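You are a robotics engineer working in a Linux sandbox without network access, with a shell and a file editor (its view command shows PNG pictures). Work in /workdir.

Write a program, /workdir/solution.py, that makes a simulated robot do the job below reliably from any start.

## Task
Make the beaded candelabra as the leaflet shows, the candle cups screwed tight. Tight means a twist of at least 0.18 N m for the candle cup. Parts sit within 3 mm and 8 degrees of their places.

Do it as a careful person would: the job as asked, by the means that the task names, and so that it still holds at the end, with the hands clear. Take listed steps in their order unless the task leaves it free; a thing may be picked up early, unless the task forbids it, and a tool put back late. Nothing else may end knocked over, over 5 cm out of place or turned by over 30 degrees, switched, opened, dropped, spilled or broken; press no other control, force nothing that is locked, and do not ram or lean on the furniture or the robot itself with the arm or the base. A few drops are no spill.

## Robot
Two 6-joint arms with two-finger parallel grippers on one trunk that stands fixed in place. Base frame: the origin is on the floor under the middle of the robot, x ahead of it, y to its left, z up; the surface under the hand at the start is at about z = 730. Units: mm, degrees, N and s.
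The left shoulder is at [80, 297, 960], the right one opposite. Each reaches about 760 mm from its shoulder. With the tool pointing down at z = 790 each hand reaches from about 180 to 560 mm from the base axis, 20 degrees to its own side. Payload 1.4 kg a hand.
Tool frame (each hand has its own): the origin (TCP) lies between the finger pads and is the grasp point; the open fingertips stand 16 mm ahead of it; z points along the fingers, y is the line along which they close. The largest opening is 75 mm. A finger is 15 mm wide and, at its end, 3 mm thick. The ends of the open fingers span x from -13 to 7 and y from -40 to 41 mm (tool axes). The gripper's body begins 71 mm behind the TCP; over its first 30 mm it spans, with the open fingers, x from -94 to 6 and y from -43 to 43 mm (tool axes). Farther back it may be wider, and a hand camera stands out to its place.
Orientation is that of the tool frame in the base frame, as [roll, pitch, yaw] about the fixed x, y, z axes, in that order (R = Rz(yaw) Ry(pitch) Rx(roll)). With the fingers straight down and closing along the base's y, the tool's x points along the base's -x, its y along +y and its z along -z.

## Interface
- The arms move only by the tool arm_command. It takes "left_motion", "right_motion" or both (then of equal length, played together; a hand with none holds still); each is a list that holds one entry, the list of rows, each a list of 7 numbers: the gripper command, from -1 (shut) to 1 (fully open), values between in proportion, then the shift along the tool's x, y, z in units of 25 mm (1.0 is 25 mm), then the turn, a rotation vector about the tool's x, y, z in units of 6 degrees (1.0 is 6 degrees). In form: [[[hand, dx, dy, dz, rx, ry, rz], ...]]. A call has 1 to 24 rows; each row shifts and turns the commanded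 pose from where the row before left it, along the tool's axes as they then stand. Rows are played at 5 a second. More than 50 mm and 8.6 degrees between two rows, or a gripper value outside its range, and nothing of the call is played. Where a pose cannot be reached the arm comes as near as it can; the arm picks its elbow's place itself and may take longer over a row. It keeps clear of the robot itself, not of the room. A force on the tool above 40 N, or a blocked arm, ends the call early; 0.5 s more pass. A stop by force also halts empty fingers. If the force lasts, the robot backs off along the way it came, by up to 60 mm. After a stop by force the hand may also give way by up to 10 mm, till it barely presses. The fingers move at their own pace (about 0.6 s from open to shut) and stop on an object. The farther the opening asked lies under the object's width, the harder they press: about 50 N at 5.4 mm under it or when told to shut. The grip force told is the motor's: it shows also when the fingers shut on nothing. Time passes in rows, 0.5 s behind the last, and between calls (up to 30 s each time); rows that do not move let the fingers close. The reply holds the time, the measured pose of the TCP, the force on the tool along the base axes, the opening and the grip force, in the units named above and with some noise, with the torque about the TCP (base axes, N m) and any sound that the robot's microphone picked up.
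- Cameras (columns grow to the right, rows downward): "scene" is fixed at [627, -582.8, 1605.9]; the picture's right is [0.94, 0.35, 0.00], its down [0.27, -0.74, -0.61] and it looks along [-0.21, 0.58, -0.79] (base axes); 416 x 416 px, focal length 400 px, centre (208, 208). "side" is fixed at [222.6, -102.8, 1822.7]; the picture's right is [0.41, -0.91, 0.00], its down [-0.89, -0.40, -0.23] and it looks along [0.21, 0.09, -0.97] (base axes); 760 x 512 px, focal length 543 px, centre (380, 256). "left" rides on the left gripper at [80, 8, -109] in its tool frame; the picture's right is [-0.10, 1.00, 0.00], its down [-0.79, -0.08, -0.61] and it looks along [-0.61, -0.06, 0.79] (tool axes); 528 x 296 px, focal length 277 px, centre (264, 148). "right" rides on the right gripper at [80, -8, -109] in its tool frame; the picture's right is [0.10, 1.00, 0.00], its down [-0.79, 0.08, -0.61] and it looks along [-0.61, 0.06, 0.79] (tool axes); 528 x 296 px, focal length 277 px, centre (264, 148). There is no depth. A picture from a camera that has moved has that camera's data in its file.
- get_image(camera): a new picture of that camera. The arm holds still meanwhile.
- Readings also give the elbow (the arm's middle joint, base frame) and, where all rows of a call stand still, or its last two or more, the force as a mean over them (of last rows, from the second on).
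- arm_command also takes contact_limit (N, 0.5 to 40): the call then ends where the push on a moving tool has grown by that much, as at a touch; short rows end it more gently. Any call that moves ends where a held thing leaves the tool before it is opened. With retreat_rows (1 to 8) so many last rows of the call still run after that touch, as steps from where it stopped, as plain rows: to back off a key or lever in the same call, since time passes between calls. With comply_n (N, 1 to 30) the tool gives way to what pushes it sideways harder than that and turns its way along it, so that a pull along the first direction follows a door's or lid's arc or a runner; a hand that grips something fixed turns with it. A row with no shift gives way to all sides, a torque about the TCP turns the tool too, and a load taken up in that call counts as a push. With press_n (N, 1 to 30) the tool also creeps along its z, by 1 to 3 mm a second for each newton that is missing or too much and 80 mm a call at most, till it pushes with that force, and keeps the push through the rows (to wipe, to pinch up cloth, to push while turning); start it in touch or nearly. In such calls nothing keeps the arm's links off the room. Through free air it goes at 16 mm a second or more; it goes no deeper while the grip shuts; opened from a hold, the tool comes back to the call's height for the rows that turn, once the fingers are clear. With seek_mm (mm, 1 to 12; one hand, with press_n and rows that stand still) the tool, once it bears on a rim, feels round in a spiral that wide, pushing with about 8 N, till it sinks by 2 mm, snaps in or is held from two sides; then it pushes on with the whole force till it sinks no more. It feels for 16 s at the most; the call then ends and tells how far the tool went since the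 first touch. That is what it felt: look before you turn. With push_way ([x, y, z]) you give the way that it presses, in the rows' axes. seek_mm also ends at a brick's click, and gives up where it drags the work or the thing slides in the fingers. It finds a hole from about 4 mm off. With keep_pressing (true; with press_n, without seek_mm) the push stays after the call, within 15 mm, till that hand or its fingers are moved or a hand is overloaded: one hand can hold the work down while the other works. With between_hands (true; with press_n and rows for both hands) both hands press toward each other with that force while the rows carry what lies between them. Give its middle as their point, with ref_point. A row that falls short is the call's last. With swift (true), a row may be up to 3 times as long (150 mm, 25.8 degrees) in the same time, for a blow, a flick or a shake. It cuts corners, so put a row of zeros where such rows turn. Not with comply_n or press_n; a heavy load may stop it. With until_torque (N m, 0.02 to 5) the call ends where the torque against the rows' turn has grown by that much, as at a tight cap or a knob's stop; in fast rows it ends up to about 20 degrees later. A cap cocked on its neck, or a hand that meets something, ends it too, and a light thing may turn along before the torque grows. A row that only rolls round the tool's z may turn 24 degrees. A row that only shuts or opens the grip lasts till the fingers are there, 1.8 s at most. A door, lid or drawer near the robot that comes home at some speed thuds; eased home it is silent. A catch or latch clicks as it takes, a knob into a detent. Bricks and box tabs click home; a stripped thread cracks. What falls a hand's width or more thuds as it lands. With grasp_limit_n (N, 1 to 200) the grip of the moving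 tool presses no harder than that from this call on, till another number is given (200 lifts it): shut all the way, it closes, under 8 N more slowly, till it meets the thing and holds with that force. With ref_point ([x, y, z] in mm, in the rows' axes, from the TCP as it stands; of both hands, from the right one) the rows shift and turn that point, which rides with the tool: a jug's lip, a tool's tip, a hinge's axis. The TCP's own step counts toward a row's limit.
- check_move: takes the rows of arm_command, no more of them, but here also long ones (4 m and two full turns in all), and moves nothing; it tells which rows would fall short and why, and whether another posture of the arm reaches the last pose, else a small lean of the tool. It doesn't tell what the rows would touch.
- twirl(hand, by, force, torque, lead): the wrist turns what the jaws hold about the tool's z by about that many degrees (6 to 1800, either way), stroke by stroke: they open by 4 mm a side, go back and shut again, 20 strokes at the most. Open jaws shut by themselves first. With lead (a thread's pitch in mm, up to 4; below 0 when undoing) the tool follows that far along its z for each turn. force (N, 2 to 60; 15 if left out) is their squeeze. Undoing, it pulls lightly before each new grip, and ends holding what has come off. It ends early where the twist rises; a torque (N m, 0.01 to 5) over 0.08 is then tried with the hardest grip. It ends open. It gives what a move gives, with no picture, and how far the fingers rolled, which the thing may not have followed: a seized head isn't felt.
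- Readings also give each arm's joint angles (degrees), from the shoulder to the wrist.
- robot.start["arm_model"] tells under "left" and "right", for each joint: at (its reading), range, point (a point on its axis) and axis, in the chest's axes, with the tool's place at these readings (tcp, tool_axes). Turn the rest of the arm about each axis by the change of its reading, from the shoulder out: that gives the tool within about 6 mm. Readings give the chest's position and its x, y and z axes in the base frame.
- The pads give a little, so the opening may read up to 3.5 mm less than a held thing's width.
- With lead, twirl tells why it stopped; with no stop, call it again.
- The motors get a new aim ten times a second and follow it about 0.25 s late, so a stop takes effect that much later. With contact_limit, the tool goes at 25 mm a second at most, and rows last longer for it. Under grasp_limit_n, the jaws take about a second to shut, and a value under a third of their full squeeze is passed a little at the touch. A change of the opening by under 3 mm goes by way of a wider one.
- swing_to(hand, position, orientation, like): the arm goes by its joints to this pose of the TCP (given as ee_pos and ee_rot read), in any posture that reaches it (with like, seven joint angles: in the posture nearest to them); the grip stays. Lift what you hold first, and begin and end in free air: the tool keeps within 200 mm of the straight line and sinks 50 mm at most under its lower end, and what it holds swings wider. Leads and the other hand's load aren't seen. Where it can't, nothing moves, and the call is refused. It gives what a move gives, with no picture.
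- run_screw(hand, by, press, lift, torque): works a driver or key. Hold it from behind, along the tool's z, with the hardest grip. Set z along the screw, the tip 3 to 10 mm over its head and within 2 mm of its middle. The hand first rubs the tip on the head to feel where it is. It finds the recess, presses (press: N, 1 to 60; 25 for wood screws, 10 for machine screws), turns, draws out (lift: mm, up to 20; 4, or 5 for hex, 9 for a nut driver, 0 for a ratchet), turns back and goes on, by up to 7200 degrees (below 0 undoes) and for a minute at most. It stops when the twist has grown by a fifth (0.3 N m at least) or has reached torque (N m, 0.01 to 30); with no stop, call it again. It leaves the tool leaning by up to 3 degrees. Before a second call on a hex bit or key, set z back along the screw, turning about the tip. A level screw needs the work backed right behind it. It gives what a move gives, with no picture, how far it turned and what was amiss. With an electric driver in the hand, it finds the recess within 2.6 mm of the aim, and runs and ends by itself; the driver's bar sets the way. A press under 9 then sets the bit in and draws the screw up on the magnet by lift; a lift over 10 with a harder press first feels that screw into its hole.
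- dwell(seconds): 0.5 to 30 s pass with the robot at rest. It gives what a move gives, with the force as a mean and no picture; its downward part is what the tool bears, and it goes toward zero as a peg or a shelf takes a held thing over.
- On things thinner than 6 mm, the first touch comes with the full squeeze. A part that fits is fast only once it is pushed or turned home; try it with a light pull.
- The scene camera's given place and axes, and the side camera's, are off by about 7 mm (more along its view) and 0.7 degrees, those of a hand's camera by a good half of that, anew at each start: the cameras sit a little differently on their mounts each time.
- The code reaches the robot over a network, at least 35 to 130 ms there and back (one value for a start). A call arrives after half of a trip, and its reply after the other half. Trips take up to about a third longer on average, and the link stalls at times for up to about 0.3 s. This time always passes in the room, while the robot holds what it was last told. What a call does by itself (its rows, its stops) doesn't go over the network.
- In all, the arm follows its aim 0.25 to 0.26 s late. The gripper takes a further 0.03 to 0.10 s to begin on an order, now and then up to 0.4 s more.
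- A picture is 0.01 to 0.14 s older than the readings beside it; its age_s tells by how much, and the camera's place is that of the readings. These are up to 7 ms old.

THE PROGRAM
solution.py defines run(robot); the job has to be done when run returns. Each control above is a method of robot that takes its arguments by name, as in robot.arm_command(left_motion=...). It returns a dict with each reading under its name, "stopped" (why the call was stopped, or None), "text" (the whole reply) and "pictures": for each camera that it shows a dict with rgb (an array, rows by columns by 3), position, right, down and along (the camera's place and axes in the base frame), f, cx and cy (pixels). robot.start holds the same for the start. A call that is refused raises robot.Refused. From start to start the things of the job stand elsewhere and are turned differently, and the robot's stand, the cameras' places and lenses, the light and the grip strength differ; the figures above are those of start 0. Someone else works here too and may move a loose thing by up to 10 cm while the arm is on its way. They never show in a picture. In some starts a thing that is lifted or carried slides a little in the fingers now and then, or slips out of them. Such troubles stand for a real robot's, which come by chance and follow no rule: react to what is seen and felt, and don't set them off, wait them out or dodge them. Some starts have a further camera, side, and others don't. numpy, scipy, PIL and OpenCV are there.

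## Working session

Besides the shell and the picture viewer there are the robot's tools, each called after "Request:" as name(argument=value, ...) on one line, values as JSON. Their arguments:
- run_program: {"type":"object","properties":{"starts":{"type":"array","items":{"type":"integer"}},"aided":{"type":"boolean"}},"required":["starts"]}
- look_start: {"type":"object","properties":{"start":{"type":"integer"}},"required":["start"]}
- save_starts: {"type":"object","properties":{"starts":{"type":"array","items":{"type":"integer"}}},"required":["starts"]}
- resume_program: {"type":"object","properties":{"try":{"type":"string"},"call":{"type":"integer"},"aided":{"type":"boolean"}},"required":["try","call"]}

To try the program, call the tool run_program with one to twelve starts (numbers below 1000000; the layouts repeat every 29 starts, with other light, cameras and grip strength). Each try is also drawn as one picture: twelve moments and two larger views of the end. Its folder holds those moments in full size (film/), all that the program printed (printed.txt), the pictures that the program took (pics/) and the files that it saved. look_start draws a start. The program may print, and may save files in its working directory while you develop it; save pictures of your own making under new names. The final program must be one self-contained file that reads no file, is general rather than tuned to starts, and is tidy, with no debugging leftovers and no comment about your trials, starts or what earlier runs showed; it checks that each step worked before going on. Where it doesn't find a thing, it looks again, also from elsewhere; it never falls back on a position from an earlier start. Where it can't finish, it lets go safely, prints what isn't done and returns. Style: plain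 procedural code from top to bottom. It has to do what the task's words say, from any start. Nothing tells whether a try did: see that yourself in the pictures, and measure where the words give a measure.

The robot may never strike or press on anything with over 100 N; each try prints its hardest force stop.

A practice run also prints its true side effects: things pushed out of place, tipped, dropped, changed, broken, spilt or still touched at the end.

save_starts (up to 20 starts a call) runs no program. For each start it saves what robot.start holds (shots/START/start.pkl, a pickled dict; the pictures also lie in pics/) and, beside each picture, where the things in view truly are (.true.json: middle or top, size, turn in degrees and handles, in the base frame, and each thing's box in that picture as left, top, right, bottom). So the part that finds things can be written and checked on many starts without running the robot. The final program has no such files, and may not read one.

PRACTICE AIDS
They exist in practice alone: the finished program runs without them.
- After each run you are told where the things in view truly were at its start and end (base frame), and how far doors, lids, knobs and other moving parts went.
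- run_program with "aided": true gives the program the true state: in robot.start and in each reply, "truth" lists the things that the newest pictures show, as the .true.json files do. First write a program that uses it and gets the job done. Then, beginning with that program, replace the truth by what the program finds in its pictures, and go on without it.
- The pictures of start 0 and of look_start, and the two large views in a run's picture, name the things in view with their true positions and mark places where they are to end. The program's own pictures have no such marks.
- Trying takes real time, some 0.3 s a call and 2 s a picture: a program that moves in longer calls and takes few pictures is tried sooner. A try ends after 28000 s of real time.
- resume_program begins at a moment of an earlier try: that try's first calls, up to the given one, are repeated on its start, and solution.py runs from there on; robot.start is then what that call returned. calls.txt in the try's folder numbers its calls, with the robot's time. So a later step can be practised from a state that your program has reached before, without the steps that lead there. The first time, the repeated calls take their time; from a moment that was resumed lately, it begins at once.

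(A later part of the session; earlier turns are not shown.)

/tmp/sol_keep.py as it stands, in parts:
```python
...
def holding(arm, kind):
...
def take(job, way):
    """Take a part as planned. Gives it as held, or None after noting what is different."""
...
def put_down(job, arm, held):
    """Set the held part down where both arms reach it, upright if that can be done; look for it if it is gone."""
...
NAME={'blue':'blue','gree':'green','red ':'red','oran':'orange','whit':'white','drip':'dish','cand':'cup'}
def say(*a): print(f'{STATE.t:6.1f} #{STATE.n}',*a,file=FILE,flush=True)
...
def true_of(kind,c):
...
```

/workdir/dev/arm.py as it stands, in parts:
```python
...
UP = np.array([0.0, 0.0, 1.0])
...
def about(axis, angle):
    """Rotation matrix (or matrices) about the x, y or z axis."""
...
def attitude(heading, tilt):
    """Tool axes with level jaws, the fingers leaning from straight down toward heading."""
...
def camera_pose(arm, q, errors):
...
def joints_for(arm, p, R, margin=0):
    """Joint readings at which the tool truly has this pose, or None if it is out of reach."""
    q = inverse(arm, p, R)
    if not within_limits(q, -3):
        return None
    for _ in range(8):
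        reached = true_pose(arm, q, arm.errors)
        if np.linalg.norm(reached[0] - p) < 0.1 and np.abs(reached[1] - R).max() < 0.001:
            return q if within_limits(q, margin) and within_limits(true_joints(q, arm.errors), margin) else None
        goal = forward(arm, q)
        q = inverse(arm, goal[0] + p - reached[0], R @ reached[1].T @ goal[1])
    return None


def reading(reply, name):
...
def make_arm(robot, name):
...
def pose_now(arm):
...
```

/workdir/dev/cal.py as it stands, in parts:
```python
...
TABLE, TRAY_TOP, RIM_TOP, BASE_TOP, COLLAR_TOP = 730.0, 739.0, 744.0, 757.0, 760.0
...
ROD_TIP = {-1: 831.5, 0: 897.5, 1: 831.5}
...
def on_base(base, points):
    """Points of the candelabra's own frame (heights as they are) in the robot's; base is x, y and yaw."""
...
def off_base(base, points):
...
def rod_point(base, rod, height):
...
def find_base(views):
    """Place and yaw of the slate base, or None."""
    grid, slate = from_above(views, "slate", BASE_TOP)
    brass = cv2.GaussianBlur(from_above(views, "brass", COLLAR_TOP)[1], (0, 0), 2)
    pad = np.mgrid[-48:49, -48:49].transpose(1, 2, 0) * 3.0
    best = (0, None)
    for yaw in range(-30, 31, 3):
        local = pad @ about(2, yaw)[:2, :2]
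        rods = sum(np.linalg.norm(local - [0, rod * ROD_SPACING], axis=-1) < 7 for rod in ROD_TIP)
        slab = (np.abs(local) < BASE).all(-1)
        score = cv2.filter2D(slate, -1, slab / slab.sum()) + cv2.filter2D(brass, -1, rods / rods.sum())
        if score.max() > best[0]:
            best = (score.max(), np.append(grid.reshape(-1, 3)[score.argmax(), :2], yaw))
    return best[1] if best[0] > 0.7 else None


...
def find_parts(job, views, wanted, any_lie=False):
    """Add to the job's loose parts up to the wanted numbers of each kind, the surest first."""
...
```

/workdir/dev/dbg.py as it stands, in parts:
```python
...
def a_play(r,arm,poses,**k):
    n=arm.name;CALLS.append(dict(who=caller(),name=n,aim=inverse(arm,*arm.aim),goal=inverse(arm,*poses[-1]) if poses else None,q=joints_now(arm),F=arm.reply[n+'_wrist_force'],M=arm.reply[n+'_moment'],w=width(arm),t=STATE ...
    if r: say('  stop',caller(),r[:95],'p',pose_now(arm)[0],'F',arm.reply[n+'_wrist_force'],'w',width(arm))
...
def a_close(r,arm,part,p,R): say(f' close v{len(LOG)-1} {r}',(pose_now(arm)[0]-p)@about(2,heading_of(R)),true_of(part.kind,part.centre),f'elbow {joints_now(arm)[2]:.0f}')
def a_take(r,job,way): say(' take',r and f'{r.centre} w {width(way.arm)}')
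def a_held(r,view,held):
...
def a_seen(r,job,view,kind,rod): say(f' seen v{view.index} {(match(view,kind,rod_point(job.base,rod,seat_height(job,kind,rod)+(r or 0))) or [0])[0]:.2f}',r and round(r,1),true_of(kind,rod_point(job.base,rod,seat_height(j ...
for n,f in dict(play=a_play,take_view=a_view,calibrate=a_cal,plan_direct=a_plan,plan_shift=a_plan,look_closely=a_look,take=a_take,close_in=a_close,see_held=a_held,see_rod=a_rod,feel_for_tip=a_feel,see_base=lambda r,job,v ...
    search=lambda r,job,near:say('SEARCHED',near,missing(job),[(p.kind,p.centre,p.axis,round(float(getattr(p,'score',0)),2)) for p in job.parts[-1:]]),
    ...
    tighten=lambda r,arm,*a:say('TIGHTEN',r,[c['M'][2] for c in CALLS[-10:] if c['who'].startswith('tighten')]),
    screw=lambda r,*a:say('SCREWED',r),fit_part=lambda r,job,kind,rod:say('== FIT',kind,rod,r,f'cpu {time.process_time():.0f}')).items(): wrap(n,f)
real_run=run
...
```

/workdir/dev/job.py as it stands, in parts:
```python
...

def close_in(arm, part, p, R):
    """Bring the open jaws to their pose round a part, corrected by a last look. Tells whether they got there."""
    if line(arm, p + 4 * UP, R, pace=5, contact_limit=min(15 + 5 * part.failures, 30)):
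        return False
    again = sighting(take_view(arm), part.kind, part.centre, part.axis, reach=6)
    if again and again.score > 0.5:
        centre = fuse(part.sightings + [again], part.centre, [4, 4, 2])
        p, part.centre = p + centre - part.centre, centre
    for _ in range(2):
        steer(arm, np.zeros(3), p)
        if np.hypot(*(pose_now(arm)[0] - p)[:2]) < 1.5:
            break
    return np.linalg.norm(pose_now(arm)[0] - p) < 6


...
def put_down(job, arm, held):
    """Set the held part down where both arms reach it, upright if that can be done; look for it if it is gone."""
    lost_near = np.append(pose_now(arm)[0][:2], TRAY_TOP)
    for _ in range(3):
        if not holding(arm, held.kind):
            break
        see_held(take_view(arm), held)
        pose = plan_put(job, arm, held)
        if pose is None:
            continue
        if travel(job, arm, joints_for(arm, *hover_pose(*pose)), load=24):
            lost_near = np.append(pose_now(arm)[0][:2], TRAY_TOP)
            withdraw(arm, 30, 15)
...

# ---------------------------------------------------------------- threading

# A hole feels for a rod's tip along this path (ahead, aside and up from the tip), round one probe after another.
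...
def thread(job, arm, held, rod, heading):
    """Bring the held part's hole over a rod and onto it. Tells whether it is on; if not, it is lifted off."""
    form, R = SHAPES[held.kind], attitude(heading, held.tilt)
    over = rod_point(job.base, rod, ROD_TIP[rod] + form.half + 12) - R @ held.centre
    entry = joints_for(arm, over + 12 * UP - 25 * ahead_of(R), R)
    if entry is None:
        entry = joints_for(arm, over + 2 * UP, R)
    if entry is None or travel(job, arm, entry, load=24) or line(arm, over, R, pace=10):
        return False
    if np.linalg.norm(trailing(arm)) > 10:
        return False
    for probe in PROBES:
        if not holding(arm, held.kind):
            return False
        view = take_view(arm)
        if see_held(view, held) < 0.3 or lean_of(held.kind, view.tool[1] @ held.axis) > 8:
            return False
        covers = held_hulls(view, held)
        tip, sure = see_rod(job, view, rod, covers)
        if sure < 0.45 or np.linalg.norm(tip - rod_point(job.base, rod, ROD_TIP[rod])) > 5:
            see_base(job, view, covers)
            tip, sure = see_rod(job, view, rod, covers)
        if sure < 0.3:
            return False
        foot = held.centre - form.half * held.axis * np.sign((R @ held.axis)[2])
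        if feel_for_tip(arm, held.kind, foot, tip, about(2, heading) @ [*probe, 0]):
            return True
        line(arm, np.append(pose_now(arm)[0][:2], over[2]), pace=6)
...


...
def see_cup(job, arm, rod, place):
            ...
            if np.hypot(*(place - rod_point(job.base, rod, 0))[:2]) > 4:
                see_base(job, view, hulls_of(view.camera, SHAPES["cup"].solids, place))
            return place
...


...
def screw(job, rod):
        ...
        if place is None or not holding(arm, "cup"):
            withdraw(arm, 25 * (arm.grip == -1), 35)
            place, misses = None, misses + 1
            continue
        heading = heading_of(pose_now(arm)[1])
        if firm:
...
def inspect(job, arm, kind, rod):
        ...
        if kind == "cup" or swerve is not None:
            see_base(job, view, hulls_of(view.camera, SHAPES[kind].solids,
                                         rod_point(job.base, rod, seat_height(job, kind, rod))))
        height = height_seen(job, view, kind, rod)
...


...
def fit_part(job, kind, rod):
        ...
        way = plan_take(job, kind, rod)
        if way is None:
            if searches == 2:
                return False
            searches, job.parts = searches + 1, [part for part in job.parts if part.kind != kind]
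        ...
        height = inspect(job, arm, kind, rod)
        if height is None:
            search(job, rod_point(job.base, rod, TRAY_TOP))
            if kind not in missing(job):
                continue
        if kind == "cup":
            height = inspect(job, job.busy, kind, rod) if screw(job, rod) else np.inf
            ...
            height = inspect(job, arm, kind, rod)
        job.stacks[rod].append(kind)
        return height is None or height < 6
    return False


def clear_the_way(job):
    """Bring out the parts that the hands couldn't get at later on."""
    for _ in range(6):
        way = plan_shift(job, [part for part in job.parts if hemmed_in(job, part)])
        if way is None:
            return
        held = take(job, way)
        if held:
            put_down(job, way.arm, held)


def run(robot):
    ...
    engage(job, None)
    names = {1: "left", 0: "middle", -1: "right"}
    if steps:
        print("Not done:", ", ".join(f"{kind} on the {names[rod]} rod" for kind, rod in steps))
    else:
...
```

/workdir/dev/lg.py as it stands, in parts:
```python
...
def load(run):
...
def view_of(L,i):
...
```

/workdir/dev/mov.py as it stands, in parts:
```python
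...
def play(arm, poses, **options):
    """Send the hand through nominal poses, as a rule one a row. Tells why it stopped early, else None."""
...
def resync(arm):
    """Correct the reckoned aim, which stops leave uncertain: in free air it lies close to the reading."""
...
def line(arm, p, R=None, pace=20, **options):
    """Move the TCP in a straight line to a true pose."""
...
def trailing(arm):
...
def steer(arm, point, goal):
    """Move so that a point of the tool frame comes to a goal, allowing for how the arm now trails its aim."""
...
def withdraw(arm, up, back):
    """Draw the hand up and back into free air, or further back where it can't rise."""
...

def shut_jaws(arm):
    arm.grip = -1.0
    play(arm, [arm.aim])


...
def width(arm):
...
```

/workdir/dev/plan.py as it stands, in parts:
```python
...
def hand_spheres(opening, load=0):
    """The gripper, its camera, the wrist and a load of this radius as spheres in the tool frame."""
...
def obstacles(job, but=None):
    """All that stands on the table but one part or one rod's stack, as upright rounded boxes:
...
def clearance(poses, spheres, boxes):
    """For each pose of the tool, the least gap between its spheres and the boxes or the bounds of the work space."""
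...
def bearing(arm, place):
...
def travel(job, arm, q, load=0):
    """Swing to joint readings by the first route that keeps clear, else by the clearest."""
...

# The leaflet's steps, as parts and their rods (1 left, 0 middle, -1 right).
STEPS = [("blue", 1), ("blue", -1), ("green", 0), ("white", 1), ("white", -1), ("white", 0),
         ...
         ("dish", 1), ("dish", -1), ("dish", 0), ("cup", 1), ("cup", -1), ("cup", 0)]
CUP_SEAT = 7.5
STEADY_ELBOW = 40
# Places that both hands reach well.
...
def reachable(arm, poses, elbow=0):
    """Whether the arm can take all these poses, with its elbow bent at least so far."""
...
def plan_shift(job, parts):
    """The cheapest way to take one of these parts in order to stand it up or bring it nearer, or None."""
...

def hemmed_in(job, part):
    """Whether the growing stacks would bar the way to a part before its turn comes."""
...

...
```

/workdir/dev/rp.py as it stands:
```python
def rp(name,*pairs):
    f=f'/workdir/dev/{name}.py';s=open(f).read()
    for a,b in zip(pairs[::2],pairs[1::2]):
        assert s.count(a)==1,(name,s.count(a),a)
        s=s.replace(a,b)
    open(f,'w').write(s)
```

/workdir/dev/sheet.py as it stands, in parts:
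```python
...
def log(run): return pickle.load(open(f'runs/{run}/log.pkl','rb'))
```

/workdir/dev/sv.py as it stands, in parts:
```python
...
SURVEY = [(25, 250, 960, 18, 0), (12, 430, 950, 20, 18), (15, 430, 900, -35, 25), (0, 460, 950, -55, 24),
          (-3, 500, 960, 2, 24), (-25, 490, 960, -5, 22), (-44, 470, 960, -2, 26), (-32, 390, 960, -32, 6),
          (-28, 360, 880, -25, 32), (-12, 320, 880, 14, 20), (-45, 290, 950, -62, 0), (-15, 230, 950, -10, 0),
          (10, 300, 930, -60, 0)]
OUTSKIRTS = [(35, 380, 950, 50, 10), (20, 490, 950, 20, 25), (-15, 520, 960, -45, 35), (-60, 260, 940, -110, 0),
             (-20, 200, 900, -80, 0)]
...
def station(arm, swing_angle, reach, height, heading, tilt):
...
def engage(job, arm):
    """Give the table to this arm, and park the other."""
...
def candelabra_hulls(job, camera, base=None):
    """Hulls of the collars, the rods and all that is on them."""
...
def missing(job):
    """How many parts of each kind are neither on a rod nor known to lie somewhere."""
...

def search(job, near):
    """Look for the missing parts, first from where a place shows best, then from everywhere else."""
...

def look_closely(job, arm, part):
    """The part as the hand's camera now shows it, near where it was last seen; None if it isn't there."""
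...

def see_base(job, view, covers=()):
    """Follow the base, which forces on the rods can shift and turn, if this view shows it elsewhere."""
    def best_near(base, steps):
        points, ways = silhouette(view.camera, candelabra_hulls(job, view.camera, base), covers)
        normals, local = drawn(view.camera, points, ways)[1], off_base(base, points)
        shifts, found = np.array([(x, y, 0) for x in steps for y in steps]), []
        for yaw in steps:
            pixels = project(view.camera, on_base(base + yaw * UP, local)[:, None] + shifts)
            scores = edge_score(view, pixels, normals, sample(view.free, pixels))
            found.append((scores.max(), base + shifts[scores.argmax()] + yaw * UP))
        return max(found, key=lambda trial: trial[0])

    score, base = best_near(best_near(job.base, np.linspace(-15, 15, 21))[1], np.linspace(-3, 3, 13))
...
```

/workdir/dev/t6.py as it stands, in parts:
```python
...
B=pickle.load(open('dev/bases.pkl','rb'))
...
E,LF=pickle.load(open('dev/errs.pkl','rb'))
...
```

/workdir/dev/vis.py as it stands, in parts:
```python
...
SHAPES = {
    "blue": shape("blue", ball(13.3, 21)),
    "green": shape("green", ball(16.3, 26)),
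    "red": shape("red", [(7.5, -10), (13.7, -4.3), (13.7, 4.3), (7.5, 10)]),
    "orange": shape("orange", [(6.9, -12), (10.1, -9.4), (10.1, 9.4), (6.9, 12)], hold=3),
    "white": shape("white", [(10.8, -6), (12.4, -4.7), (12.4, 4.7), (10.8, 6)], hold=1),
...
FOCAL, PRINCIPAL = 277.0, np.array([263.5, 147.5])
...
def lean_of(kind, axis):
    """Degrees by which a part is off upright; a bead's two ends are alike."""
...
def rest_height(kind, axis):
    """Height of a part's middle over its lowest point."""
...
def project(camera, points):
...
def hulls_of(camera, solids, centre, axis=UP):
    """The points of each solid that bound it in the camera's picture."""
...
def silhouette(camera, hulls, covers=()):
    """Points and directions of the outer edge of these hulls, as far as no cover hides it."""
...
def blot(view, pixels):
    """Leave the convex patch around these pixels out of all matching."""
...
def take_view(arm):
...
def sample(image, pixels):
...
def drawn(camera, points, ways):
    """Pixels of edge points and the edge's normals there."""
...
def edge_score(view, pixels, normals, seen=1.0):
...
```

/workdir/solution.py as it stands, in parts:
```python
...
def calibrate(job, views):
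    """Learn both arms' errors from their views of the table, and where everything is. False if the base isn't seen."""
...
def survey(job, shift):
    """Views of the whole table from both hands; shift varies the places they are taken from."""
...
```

```bash
cd /workdir/dev; python3 - <<'E'
from rp import rp
rp('cal','''    for yaw in range(-30, 31, 3):''','''    for yaw in range(-48, 49, 3):''',
'''    return best[1] if best[0] > 0.7 else None
''','''    return best[1] if best[0] > 0.5 else None
''')
s=open('sv.py').read()
a=s.index('def search(job, near):');b=s.index('def look_closely(')
s=s[:a]+'''def stations_for(job, place, stops):
    """Both arms' joint readings for these stops, first those from which a place shows best."""
    def remoteness(stop):
        camera = camera_pose(*stop, stop[0].errors)
        aside = (np.abs(project(camera, place) - [PRINCIPAL[0], 70]) / [PRINCIPAL[0], 90]).max()
        return np.linalg.norm(place - camera[0]) + 300 * max(aside, 0.5) + 60 * (stop[0] is not job.busy)

    return sorted(((arm, station(arm, *stop)) for arm in job.arms for stop in stops), key=remoteness)


def views_from(job, stations):
    views = []
    for arm, q in sorted(stations, key=lambda stop: (stop[0] is not job.busy, stop[1][0])):
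        engage(job, arm)
        travel(job, arm, q, load=24)
        views.append(take_view(arm))
    return views


def search(job, near):
    """Look for the missing parts, first from where a place shows best, then from everywhere else."""
    stations, views = stations_for(job, near, SURVEY), []
    for arm in job.arms:
        arm.grip = 1.0
    for batch in (stations[:3], stations[3:8], stations[8:], stations_for(job, near, OUTSKIRTS)):
        for view in views_from(job, batch):
            for hull in candelabra_hulls(job, view.camera):
                blot(view, project(view.camera, hull))
            views.append(view)
        find_parts(job, views, missing(job), any_lie=True)
        if not missing(job):
            return


def regain_base(job, arm):
    """Look down on the base with this hand, and follow it if it has been moved far."""
    stations = stations_for(job, rod_point(job.base, 0, BASE_TOP), [stop for stop in SURVEY if stop[2] >= 950])
    views = views_from(job, [stop for stop in stations if stop[0] is arm][:4])
    trial = SimpleNamespace(**{**vars(job), "base": find_base(views)})
    if trial.base is not None and max(see_base(trial, view) for view in views) > 0.35:
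        if np.abs(trial.base - job.base).max() > 6:
            job.base = trial.base


'''+s[b:]
open('sv.py','w').write(s)
E
cd ..; cat > dev/w31.py <<'E'
from lg import *
import glob
from multiprocessing import Pool
def one(run):
    L=load(run);o=[];groups=[]
    for i,x in enumerate(L['views']):
        if x['who'].startswith('search'):
            if groups and groups[-1][-1]==i-1: groups[-1].append(i)
            else: groups.append([i])
    for g in groups[:3]:
        V=[view_of(L,i) for i in g];job=V[0].job;c=rod_point(job.base,0,BASE_TOP)
        def rem(v):
            return np.linalg.norm(c - v.camera[0]) + 300 * max((np.abs(project(v.camera, c) - [PRINCIPAL[0], 70]) / [PRINCIPAL[0], 90]).max(), 0.5)
        V=sorted(V,key=rem);V=[v for v in V if v.arm is V[0].arm][:4]
        if rem(V[0])>520: continue
        t=time.time();b=find_base(V);tr=SimpleNamespace(**{**vars(job),'base':b})
        sc=b is not None and [see_base(tr,v) for v in V]
        o.append((run,g[0],len(V),sum(map(len,job.stacks.values())),round(rem(V[0])),b is not None and (b-job.base,np.array(sc)*100,tr.base-job.base),round(time.time()-t,1)))
    return o
for r in sum(Pool(2).map(one,[f.split('/')[1] for f in sorted(glob.glob('runs/01[45]_start*/log.pkl'))]),[]): print(*r)
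E
python3 dev/w31.py
```

```text
014_start50 47 3 5 505 (array([-21.3,   8.8,   5.5]), array([ 51.7,  48.5,  43.1]), array([-10.8,   4.3,   4.5])) 1.2
014_start55 67 4 10 513 (array([-12.2,   3.2,  -0.2]), array([ 46.4,  45.1,  52.1,  50. ]), array([-0.7,  0.7, -0.7])) 1.5
015_start29 88 4 14 494 (array([-11.9,   8.6,   1. ]), array([ 45.2,  45.8,  48.2,  49.2]), array([ 0.6,  0.6,  1. ])) 1.5
015_start35 87 2 13 502 (array([-9.8,  2.5, -0.3]), array([ 43. ,  48.5]), array([ 2.2, -3. , -1.3])) 1.0
015_start35 94 4 14 504 (array([-12.8,   2.5,  -0.3]), array([ 43.7,  43.6,  52.1,  50.2]), array([ 2.2, -0.5, -0.8])) 1.6
015_start38 73 3 10 493 (array([-8.7,  5.4,  1. ]), array([ 48.8,  43.8,  50.7]), array([ 4.8,  2.9,  1. ])) 1.2
015_start44 88 3 13 479 (array([-11.2,   2.4,   3.1]), array([ 47.7,  46.3,  47.2]), array([-2.7, -2.1, -0.4])) 1.2
015_start50 29 4 0 508 (array([-3.8,  2.6, -0.3]), array([ 61.1,  55.2,  51.7,  57. ]), array([-1.3,  0.6, -0.3])) 1.2
015_start50 175 3 2 504 (array([-7.3,  3.1,  2.2]), array([ 53.9,  49.4,  48.2]), array([ 0.7,  2.1, -0.3])) 1.0
015_start51 47 3 5 484 (array([-8.3,  6.7, -3.2]), array([ 46.5,  51.3,  46.3]), array([-1.8, -2.3, -0.7])) 1.1
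015_start53 91 3 15 497 (array([-7.6,  9.9, -2.2]), array([ 43. ,  46.4,  44.1]), array([ 0.9,  2.4,  0.3])) 1.1
```

```bash
cd /workdir/dev; python3 - <<'E'
from rp import rp
rp('sv','''def see_base(job, view, covers=()):
    """Follow the base, which forces on the rods can shift and turn, if this view shows it elsewhere."""
    def best_near(base, steps):
        points, ways = silhouette(view.camera, candelabra_hulls(job, view.camera, base), covers)
        normals, local = drawn(view.camera, points, ways)[1], off_base(base, points)
        shifts, found = np.array([(x, y, 0) for x in steps for y in steps]), []
        for yaw in steps:
            pixels = project(view.camera, on_base(base + yaw * UP, local)[:, None] + shifts)
            scores = edge_score(view, pixels, normals, sample(view.free, pixels))
            found.append((scores.max(), base + shifts[scores.argmax()] + yaw * UP))
        return max(found, key=lambda trial: trial[0])
''','''def see_base(job, views, covers=()):
    """Follow the base, which forces on the rods can shift and turn, if these views show it a little off."""
    def best_near(base, steps):
        shifts = np.array([(x, y, 0) for x in steps for y in steps])
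        scores = np.zeros((len(steps), len(shifts)))
        for view in views:
            points, ways = silhouette(view.camera, candelabra_hulls(job, view.camera, base), covers)
            normals, local = drawn(view.camera, points, ways)[1], off_base(base, points)
            for row, yaw in zip(scores, steps):
                pixels = project(view.camera, on_base(base + yaw * UP, local)[:, None] + shifts)
                row += edge_score(view, pixels, normals, sample(view.free, pixels)) / len(views)
        yaw, shift = np.unravel_index(scores.argmax(), scores.shape)
        return scores.max(), base + shifts[shift] + steps[yaw] * UP
''','''    if trial.base is not None and max(see_base(trial, view) for view in views) > 0.35:
        if np.abs(trial.base - job.base).max() > 6:
            job.base = trial.base
''','''    if trial.base is not None and see_base(trial, views) > 0.35 and np.abs(trial.base - job.base).max() > 6:
        job.base = trial.base
''')
rp('job','see_base(job, view, covers)','see_base(job, [view], covers)','see_base(job, view, hulls_of(view.camera, SHAPES["cup"]','see_base(job, [view], hulls_of(view.camera, SHAPES["cup"]',
'''see_base(job, view, hulls_of(view.camera, SHAPES[kind].solids,
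                                         rod''','''see_base(job, [view], hulls_of(view.camera, SHAPES[kind].solids,
                                           rod''')
rp('dbg','''see_base=lambda r,job,view,covers=():say(f" base v{view.index} {r:.2f}"''','''see_base=lambda r,job,views,covers=():say(f" base v{views[0].index} x{len(views)} {r:.2f}"''')
E
cd ..; sed -i 's/\[see_base(tr,v) for v in V\]/[see_base(tr,V)]/' dev/w31.py; python3 dev/w31.py
```

```text
014_start50 47 3 5 505 (array([-21.3,   8.8,   5.5]), array([ 41.4]), array([-9.8,  5.8,  5. ])) 1.2
014_start55 67 4 10 513 (array([-12.2,   3.2,  -0.2]), array([ 47.6]), array([-0.7,  0.2, -0.2])) 1.6
015_start29 88 4 14 494 (array([-11.9,   8.6,   1. ]), array([ 39.9]), array([ 1.6,  3.1,  1. ])) 1.5
015_start35 87 2 13 502 (array([-9.8,  2.5, -0.3]), array([ 44.5]), array([ 0.7, -2. , -0.3])) 0.9
015_start35 94 4 14 504 (array([-12.8,   2.5,  -0.3]), array([ 46.2]), array([ 0.7, -0.5, -0.3])) 1.5
015_start38 73 3 10 493 (array([-8.7,  5.4,  1. ]), array([ 41.3]), array([ 4.3,  2.4,  1.5])) 1.1
015_start44 88 3 13 479 (array([-11.2,   2.4,   3.1]), array([ 41.9]), array([-1.7, -0.1, -0.4])) 1.2
015_start50 29 4 0 508 (array([-3.8,  2.6, -0.3]), array([ 54.2]), array([-3.8,  2.6, -0.3])) 1.2
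015_start50 175 3 2 504 (array([-7.3,  3.1,  2.2]), array([ 47.4]), array([ 0.7,  1.1, -0.3])) 1.1
015_start51 47 3 5 484 (array([-8.3,  6.7, -3.2]), array([ 43.1]), array([-1.3, -1.3, -0.2])) 1.1
015_start53 91 3 15 497 (array([-7.6,  9.9, -2.2]), array([ 43.5]), array([-0.1,  2.4,  0.8])) 1.1
```

```bash
cd /workdir/dev; python3 - <<'E'
from rp import rp
rp('sv','see_base(trial, views) > 0.35','see_base(trial, views) > 0.3')
rp('mov' if 'def shut_jaws' in open('mov.py').read() else 'arm','''def shut_jaws(arm):
    arm.grip = -1.0
    play(arm, [arm.aim])
''','''def shut_jaws(arm, force=200):
    arm.grip = -1.0
    play(arm, [arm.aim], grasp_limit_n=force)
''')
rp('plan','''def hemmed_in(job, part):''','''def rake_poses(arm, part, tilt, roll, short):
    """Poses in which shut fingertips hover over a part, press on its top short of its middle, and have drawn it in."""
    heading = bearing(arm, part.centre)
    R, outward = attitude(heading, tilt) @ about(2, roll), about(2, heading)[:, 0]
    toe = [0.5, 0, 15.5] - np.clip(3 * R[2], -1, 1) * [5.5, 2.5, 0]
    p = part.centre + (rest_height(part.kind, -part.axis) - 6) * UP - short * outward - R @ toe
    return [(p + up * UP - back * outward, R) for up, back in ((30, 12), (12, 0), (0, 0), (0, 20), (0, 40), (40, 45))]


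def plan_rake(job, parts):
    """The best way to draw in one of these parts that lies far from both arms, or None."""
    ways = []
    for part, arm in itertools.product(parts, job.arms):
        distance = np.hypot(*(part.centre - arm.shoulder)[:2])
        if min(np.hypot(*(part.centre - other.shoulder)[:2]) for other in job.arms) < 630 or distance > 780:
            continue
        spheres, boxes = hand_spheres(0), np.vstack([obstacles(job, but=part), [0, 0, 0, 2000, 2000, 0, TABLE]])
        shorts = (6, 13) if part.kind == "dish" else (-4, 0, 4)
        for style in itertools.product(range(46, 75, 4), (0, 50, -50, 90, -90), shorts):
            poses = rake_poses(arm, part, *style)
            gap = clearance(poses, spheres, boxes).min()
            if gap > 1 and reachable(arm, poses):
                strain = max(STEADY_ELBOW - joints_for(arm, *poses[2])[2], 0) / 5
                cost = strain + abs(style[1]) / 60 + style[2] / 4 + distance / 50 - min(gap, 6) / 3
                ways.append(SimpleNamespace(arm=arm, part=part, style=style, cost=cost))
    return min(ways, key=lambda way: way.cost, default=None)


def hemmed_in(job, part):''')
rp('job','''    for _ in range(2):
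        steer(arm, np.zeros(3), p)''','''    for _ in range(3):
        steer(arm, np.zeros(3), p)''',
'''        shut_jaws(arm)
        if holding(arm, part.kind) and width(arm) < 2 * SHAPES[part.kind].radius + 3:
''','''        # Shut lightly first, lest a part that is caught at its edge shoot away.
        shut_jaws(arm, 8)
        if gripped_well(arm, seen):
            shut_jaws(arm)
        if gripped_well(arm, seen):
''','''def close_in(arm''','''def gripped_well(arm, part):
    """Whether the jaws' opening fits a part that they hold across its middle."""
    spare = width(arm) - 2 * SHAPES[part.kind].radius
    return holding(arm, part.kind) and spare < 3 and (spare > -4 or lean_of(part.kind, part.axis) > 10)


def close_in(arm''',
'''# ---------------------------------------------------------------- threading
''','''def rake(job, parts):
    """Draw one of these parts nearer under the shut fingertips, and find it again. False if there is no way to."""
    way = plan_rake(job, parts)
    if way is None:
        return False
    arm, part = way.arm, way.part
    engage(job, arm)
    shut_jaws(arm)
    halt = travel(job, arm, joints_for(arm, *rake_poses(arm, part, *way.style)[0]))
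    poses = rake_poses(arm, part if halt else look_closely(job, arm, part) or part, *way.style)
    if not halt and not line(arm, *poses[1], pace=5, contact_limit=15):
        steer(arm, np.zeros(3), poses[1][0])
        for p, R in poses[2:-1]:
            if line(arm, p + np.clip(trailing(arm), -6, 6) * [1, 1, 0], pace=4, contact_limit=25):
                break
    line(arm, np.append(pose_now(arm)[0][:2], poses[-1][0][2]), pace=10)
    resync(arm)
    job.parts = [other for other in job.parts if other is not part]
    search(job, part.centre)
    return True


# ---------------------------------------------------------------- threading
''',
'''    if entry is None or travel(job, arm, entry, load=24) or line(arm, over, R, pace=10):
        return False
    if np.linalg.norm(trailing(arm)) > 10:
        return False
''','''    if entry is None:
        return False
    if travel(job, arm, entry, load=24) or line(arm, over, R, pace=10) or np.linalg.norm(trailing(arm)) > 10:
        if holding(arm, held.kind):
            withdraw(arm, 30, 15)
            regain_base(job, arm)
        return False
''','''        if sure < 0.3:
            return False
''','''        if sure < 0.3:
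            regain_base(job, arm)
            return False
''','''            withdraw(arm, 25 * (arm.grip == -1), 35)
            place, misses = None, misses + 1
''','''            withdraw(arm, 25 * (arm.grip == -1), 35)
            regain_base(job, arm)
            place, misses = None, misses + 1
''','''        if way is None:
            if searches == 2:
''','''        if way is None or way.part.failures > 2:
            if rake(job, [part for part in job.parts if part.kind == kind and (way is None or part is way.part)]):
                continue
        if way is None:
            if searches == 2:
''','''        job.stacks[rod].append(kind)
        return height is None or height < 6
''','''        if height is None:
            print(f"Not confirmed: no picture shows the {kind} on the {ROD_NAMES[rod]} rod.")
        job.stacks[rod].append(kind)
        return height is None or height < 6
''','''    for _ in range(6):
        way = plan_shift(job, [part for part in job.parts if hemmed_in(job, part)])
        if way is None:
            return
        held = take(job, way)
        if held:
            put_down(job, way.arm, held)
''','''    for _ in range(8):
        parts = [part for part in job.parts if hemmed_in(job, part)]
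        way = plan_shift(job, parts)
        if way is None and not rake(job, parts):
            return
        held = way and take(job, way)
        if held:
            put_down(job, way.arm, held)
''','''    names = {1: "left", 0: "middle", -1: "right"}
''','','{names[rod]}','{ROD_NAMES[rod]}')
rp('plan','''CUP_SEAT = 7.5
''','''ROD_NAMES = {1: "left", 0: "middle", -1: "right"}
CUP_SEAT = 7.5
''','''# The leaflet's steps, as parts and their rods (1 left, 0 middle, -1 right).''','''# The leaflet's steps, as parts and their rods.''')
rp('dbg','''    screw=lambda''','''    plan_rake=lambda w,job,parts:say('RAKE',w and (w.arm.name,w.part.kind,w.part.centre,w.part.axis,w.style,round(w.cost,1),true_of(w.part.kind,w.part.centre))),
    regain_base=lambda r,job,arm:say('REGAIN',job.base,job.base-job.tray),
    screw=lambda''','''say(' take',r and f'{r.centre} w {width(way.arm)}')''','''say(' take',r and f'{r.centre} w {width(way.arm)}',[(c['w'],c['g']) for c in CALLS[-4:] if c['who'].startswith('shut')])''',
'''w=width(arm),t=STATE.t,stop''','''w=width(arm),g=arm.reply[n+'_grip_force'],t=STATE.t,stop''')
E
cd ..; cat > dev/t7.py <<'E'
exec(open('dev/t6.py').read().split('def one')[0])
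def one(s):
    st,T=common.load(s);rob=SimpleNamespace(start=st);A=[make_arm(rob,n) for n in('left','right')]
    base=np.array([*B[s],0.]);P=[(NAME[x['name'][:4]],np.array(x['centre'])) for x in T]
    job=SimpleNamespace(arms=A,busy=None,failed_poses=[],base=base,tray=base,leaflet=LF.get(s,np.array([175,-190,160])),stacks={r:[] for r in ROD_TIP},parts=[SimpleNamespace(kind=k,centre=c,axis=UP,failures=0) for k,c in P])
    o=[]
    for p in job.parts:
        r=min(np.hypot(*(p.centre-a.shoulder)[:2]) for a in A)
        if r>675:
            res=[];t=time.time()
            for e in E[:10]:
                for a,x in zip(A,e): a.errors=x
                w=plan_rake(job,[p]);res.append('--' if w is None else f'{w.style}e{joints_for(w.arm,*rake_poses(w.arm,p,*w.style)[2])[2]:.0f}'.replace(' ',''))
            o.append(f'{s} {p.kind} r{r:.0f} {time.time()-t:.0f}s '+' '.join(res))
    return o
for r in Pool(2).map(one,[3,5,6,11,16,21,22,10]):
    for x in r: print(x)
E
python3 dev/t7.py
```

```text
3 orange r741 2s -- -- -- -- -- -- -- -- -- --
5 white r689 5s (50,50,-4)e46 (54,50,-4)e44 (54,50,-4)e47 (54,50,-4)e47 (58,50,-4)e47 (54,50,-4)e48 (54,50,-4)e42 (50,-50,-4)e40 (46,50,-4)e45 (46,50,-4)e41
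6 dish r694 3s (50,-50,6)e50 (54,-50,6)e48 (50,-50,6)e41 (50,-50,6)e41 (54,-50,6)e43 (50,-50,6)e42 (54,-50,6)e45 (50,-50,6)e45 (46,-50,6)e49 (46,-50,6)e46
11 dish r680 2s (46,0,6)e43 (50,0,6)e43 (50,0,6)e46 (50,0,6)e46 (50,0,6)e37 (50,0,6)e47 (50,0,6)e40 (50,0,6)e49 (46,0,6)e52 (46,0,6)e49
16 white r680 4s (54,50,-4)e43 (46,50,-4)e44 (54,50,-4)e45 (54,50,-4)e44 (46,0,-4)e41 (50,50,-4)e45 (50,50,-4)e49 (46,0,-4)e40 (46,0,-4)e38 (46,0,-4)e44
16 orange r705 4s (54,-50,-4)e43 (58,-50,-4)e40 (58,-50,-4)e44 (58,-50,-4)e43 (62,-50,-4)e44 (58,-50,-4)e45 (62,-50,-4)e45 (58,-50,-4)e47 (54,-50,-4)e52 (54,-50,-4)e50
21 blue r682 3s -- -- -- -- -- -- -- -- -- --
22 orange r676 7s (50,0,-4)e50 (54,0,-4)e49 (50,0,-4)e41 (50,0,-4)e41 (54,0,-4)e45 (50,0,-4)e43 (54,0,-4)e46 (50,0,-4)e45 (46,0,-4)e47 (46,0,-4)e44
10 orange r676 7s (54,0,-4)e41 (50,0,-4)e50 (54,0,-4)e43 (54,0,-4)e42 (46,0,-4)e44 (50,0,-4)e41 (50,0,-4)e46 (46,0,-4)e43 (46,0,-4)e42 (46,0,-4)e47
```

```bash
cd /workdir; cat > dev/t8.py <<'E'
exec(open('dev/t6.py').read().split('def one')[0])
s=3
st,T=common.load(s);rob=SimpleNamespace(start=st);A=[make_arm(rob,n) for n in('left','right')]
base=np.array([*B[s],0.]);P=[(NAME[x['name'][:4]],np.array(x['centre'])) for x in T]
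job=SimpleNamespace(arms=A,busy=None,failed_poses=[],base=base,tray=base,leaflet=LF.get(s,np.array([175,-190,160])),stacks={r:[] for r in ROD_TIP},parts=[SimpleNamespace(kind=k,centre=c,axis=UP,failures=0) for k,c in P])
print(base,job.leaflet,s in LF,[(p.kind,p.centre) for p in job.parts if p.centre[0]>560 and p.centre[1]<-50])
part=max(job.parts,key=lambda p:p.centre[0]);arm=A[1];arm.errors=E[6][1]
spheres, boxes = hand_spheres(0), np.vstack([obstacles(job, but=part), [0, 0, 0, 2000, 2000, 0, TABLE]])
for tilt in (62,66,70,74):
  for roll in (50,-50,90,-90):
    poses=rake_poses(arm,part,tilt,roll,0)
    print(tilt,roll,[None if q is None else round(q[2]) for q in (joints_for(arm,*p) for p in poses)],clearance(poses,spheres,boxes),[ (i,round(g)) for i,g in enumerate(clearance(poses,spheres,b[None]).min() for b in boxes) if g<2])
E
python3 dev/t8.py
```

```text
[530.  -5.   0.] [ 175 -190  160] False [('white', array([ 702., -277.,  736.])), ('red', array([ 612., -313.,  740.])), ('orange', array([ 794., -199.,  742.]))]
62 50 [42, 25, 21, 46, 59, 64] [ 1. -9. -9.  2.  6.  7.] [(7, -1), (8, -9), (9, 0), (10, 1)]
62 -50 [42, 25, 22, 46, 59, 64] [-12. -16. -16. -10.  -8.  -4.] [(6, 1), (7, -12), (8, -16), (9, -12), (10, -8)]
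62 90 [51, 39, 37, 53, 64, 70] [ 0. -1. -1.  1.  4.  5.] [(6, -1), (7, -1), (8, -1), (9, -1), (10, -1)]
62 -90 [51, 39, 37, 53, 64, 70] [-10. -12. -12. -10.  -6.  -4.] [(6, -2), (7, -12), (8, -12), (9, -10), (10, -6)]
66 50 [49, 37, 35, 52, 63, 68] [ 2. -4. -4. -1. -1.  7.] [(0, -1), (7, 0), (8, -4), (9, 0), (10, 1)]
66 -50 [49, 37, 35, 52, 63, 68] [-12. -15. -16. -10.  -8.  -4.] [(0, -1), (2, -5), (6, 1), (7, -12), (8, -16), (9, -10), (10, -8)]
66 90 [54, 44, 41, 56, 66, 72] [ 0. -1. -1.  1.  4.  5.] [(6, -1), (7, -1), (8, -1), (9, -1), (10, -1)]
66 -90 [55, 44, 42, 56, 66, 72] [-10. -12. -12. -10.  -6.  -4.] [(6, -2), (7, -12), (8, -12), (9, -8), (10, -6)]
70 50 [54, 43, 41, 55, 66, 72] [  2.   0. -11. -11. -11.   7.] [(0, -11), (7, -3), (8, 0), (9, 1), (10, 1), (29, -2)]
70 -50 [54, 43, 41, 55, 66, 72] [-10. -12. -12. -11. -11.  -3.] [(0, -11), (2, -10), (5, -1), (6, 1), (7, -12), (8, -12), (9, -10), (10, -6), (22, -3), (29, -2)]
70 90 [57, 46, 44, 57, 67, 74] [ 0. -1. -1.  0. -3.  5.] [(0, 2), (2, -3), (5, -2), (6, -1), (7, -1), (8, -1), (9, -1), (10, -1), (15, -1)]
70 -90 [57, 46, 44, 57, 68, 74] [-10. -12. -12. -10.  -6.  -4.] [(0, 2), (2, -3), (6, -2), (7, -12), (8, -10), (9, -8), (10, -6)]
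74 50 [57, 47, 45, 58, 68, 74] [  2.  -9. -14. -14. -14.   7.] [(0, -14), (7, -5), (8, 1), (9, 1), (10, 1), (29, -12)]
74 -50 [57, 47, 45, 58, 68, 74] [-10. -12. -14. -14. -14.  -3.] [(0, -14), (2, -14), (5, -4), (6, 1), (7, -12), (8, -12), (9, -10), (10, -6), (22, -3), (29, -12)]
74 90 [58, 47, 45, 58, 68, 75] [  0.  -1.  -8.  -6. -10.   5.] [(0, -5), (2, -10), (5, -9), (6, -1), (7, -1), (8, -1), (9, -1), (10, -1), (15, -8)]
74 -90 [58, 47, 45, 58, 68, 75] [-10. -12. -12. -10.  -7.  -4.] [(0, -5), (2, -10), (6, -3), (7, -12), (8, -10), (9, -8), (10, -5)]
```

Request:
look_start(start=3)

```text
time: 0.0
left_ee_pos: [310.3, 123.1, 962.2]
left_ee_rot: [-179.7, 0.1, 179.9]
left_wrist_force: [0.0, -0.2, 0.0]
left_moment: [-0.01, 0.0, -0.01]
left_width: 75.1
left_grip_force: 0.0
left_joint angles: [30.9, 15.5, 0.0, 90.9, 73.3, 89.8, 30.8]
left_elbow: [137.9, 253.1, 1214.0]
right_ee_pos: [268.0, -456.3, 961.8]
right_ee_rot: [-179.5, 0.0, 179.8]
right_wrist_force: [0.8, 0.1, -0.9]
right_moment: [0.02, -0.03, -0.02]
right_width: 75.1
right_grip_force: 0.0
right_joint angles: [-31.6, 5.2, 0.0, 103.3, 71.2, 90.4, -31.4]
right_elbow: [96.9, -322.9, 1223.1]
chest position: [-0.1, -0.0, 960.1]
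chest axes: [[1.0, 0.0, 0.0], [0.0, 1.0, 0.0], [0.0, 0.0, 1.0]]
pictures: runs/019_start3/pics/000_scene.png, runs/019_start3/pics/000_right.png, runs/019_start3/pics/000_left.png, runs/019_start3/pics/000_side.png
```

View /workdir/runs/019_start3/pics/000_side.png

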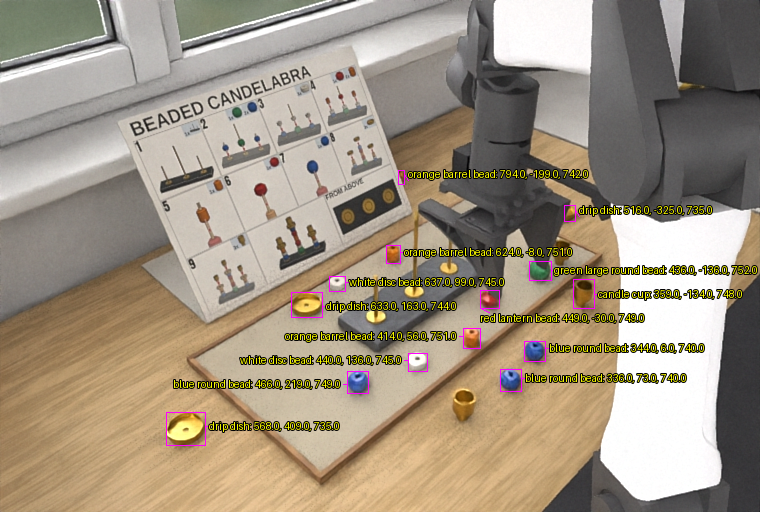

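```bash
cd /workdir; ls runs/*start3 runs/*start32 -d; python3 - <<'E'
import pickle
print(pickle.load(open('/workdir/runs/009_start3/cal.pkl','rb'))[1::2])
E
```

```text
runs/003_start3
runs/009_start3
runs/011_start3
runs/013_start3
runs/019_start3
(array([5.31525035e+02, 4.51375011e+01, 5.12906939e-01]), array([ 174., -183.,  237.]))ls: cannot access 'runs/*start32': No such file or directory
```

```bash
cd /workdir; python3 - <<'E'
import pickle,glob,numpy as np
B=pickle.load(open('dev/bases.pkl','rb'));E,LF=pickle.load(open('dev/errs.pkl','rb'));N={}
for f in glob.glob('runs/*/cal.pkl'):
    e,base,P,leaf=pickle.load(open(f,'rb'));s=int(f.split('start')[1].split('/')[0])%29;N[s]=base[:2];LF[s]=leaf
import re
for f in sorted(glob.glob('runs/01[245]*/out.txt')):
    m=re.search(r'calibrated True \(array\(\[(.*?)\]\), array\(\[(.*?)\]',open(f).read())
    if m: s=int(f.split('start')[1].split('/')[0])%29;N[s]=np.array(m[1].split(','),float)[:2];LF[s]=np.array(m[2].split(','),float)
for s in N:
    if np.abs(np.array(B[s])-N[s]).max()>6: print(s,B[s],N[s])
    B[s]=tuple(np.round(N[s]))
print([s for s in range(29) if s not in N])
pickle.dump(B,open('dev/bases.pkl','wb'));pickle.dump((E,LF),open('dev/errs.pkl','wb'))
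E
python3 dev/t7.py | cut -c1-190
```

```text
3 (530, -5) [531.52503453  45.13750109]
[4, 8, 10, 23, 25, 28]
3 orange r741 3s -- (62,90,-4)e40 (66,-90,4)e27 (66,-90,4)e23 (62,90,-4)e45 (66,90,0)e36 (66,90,-4)e38 (62,90,-4)e44 (62,90,-4)e43 (62,90,-4)e48
5 white r689 5s (50,50,-4)e46 (54,50,-4)e44 (54,50,-4)e47 (54,50,-4)e47 (58,50,-4)e47 (54,50,-4)e48 (54,50,-4)e42 (50,-50,-4)e40 (46,50,-4)e45 (46,50,-4)e41
6 dish r694 3s (50,-50,6)e50 (54,-50,6)e48 (50,-50,6)e41 (50,-50,6)e41 (54,-50,6)e43 (50,-50,6)e42 (54,-50,6)e45 (50,-50,6)e45 (46,-50,6)e49 (46,-50,6)e46
11 dish r680 2s (46,0,6)e43 (50,0,6)e43 (50,0,6)e46 (50,0,6)e46 (50,0,6)e37 (50,0,6)e47 (50,0,6)e40 (50,0,6)e49 (46,0,6)e52 (46,0,6)e49
16 white r680 4s (54,50,-4)e43 (46,50,-4)e44 (54,50,-4)e45 (54,50,-4)e44 (46,0,-4)e41 (50,50,-4)e45 (50,50,-4)e49 (46,0,-4)e40 (46,0,-4)e38 (46,0,-4)e44
16 orange r705 4s (54,-50,-4)e43 (58,-50,-4)e40 (58,-50,-4)e44 (58,-50,-4)e43 (62,-50,-4)e44 (58,-50,-4)e45 (62,-50,-4)e45 (58,-50,-4)e47 (54,-50,-4)e52 (54,-50,-4)e50
21 blue r682 3s -- -- -- -- -- -- -- -- -- --
22 orange r676 7s (50,0,-4)e50 (54,0,-4)e49 (50,0,-4)e41 (50,0,-4)e41 (54,0,-4)e45 (50,0,-4)e43 (54,0,-4)e46 (50,0,-4)e45 (46,0,-4)e47 (46,0,-4)e44
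10 orange r676 7s (54,0,-4)e41 (50,0,-4)e50 (54,0,-4)e43 (54,0,-4)e42 (46,0,-4)e44 (50,0,-4)e41 (50,0,-4)e46 (46,0,-4)e43 (46,0,-4)e42 (46,0,-4)e47
```

```bash
cd /workdir; cat > dev/x5.py <<'E'

def experiment(robot):
    job = SimpleNamespace(arms=[make_arm(robot, name) for name in ("left", "right")], busy=None,
                          stacks={rod: [] for rod in ROD_TIP}, letdowns=[], failed_poses=[])
    calibrate(job, survey(job, 0))
    def far(p): return min(np.hypot(*(p.centre-a.shoulder)[:2]) for a in job.arms)
    force=int(round(robot.start['left_ee_pos'][0]*10))%3!=0
    raked=set()
    for n in range(9):
        parts=[p for p in job.parts if far(p)>640 or lean_of(p.kind,p.axis)>10 or (far(p)>590 and p.kind in raked and not hasattr(p,'old'))]
        if n==0:
            for p in job.parts: p.old=True
        if not parts or STATE.t>230: break
        p=max(parts,key=far);way=plan_shift(job,[p]);say('NEXT',p.kind,p.centre,p.axis,round(far(p)))
        if (way is None or force and p.kind not in raked and p.kind!='cup' and far(p)>660) and rake(job,[p]):
            raked.add(p.kind);say('RAKED',[(c['who'][:5],np.array(c['F'])) for c in CALLS[-14:] if c['who'].startswith('rake')][2:],true_of(p.kind,job.parts[-1].centre));continue
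        if way is None: job.parts=[o for o in job.parts if o is not p];continue
        held=take(job,way)
        if held: put_down(job,way.arm,held)
    b=job.base;job.base=b+[40,-70,25];engage(job,job.arms[1]);regain_base(job,job.arms[1]);say('OFF',job.base-b)
E
python3 dev/mk.py dbg x5; python3 -m pyflakes solution.py 2>/dev/null | head
```

```text
1918 lines
```

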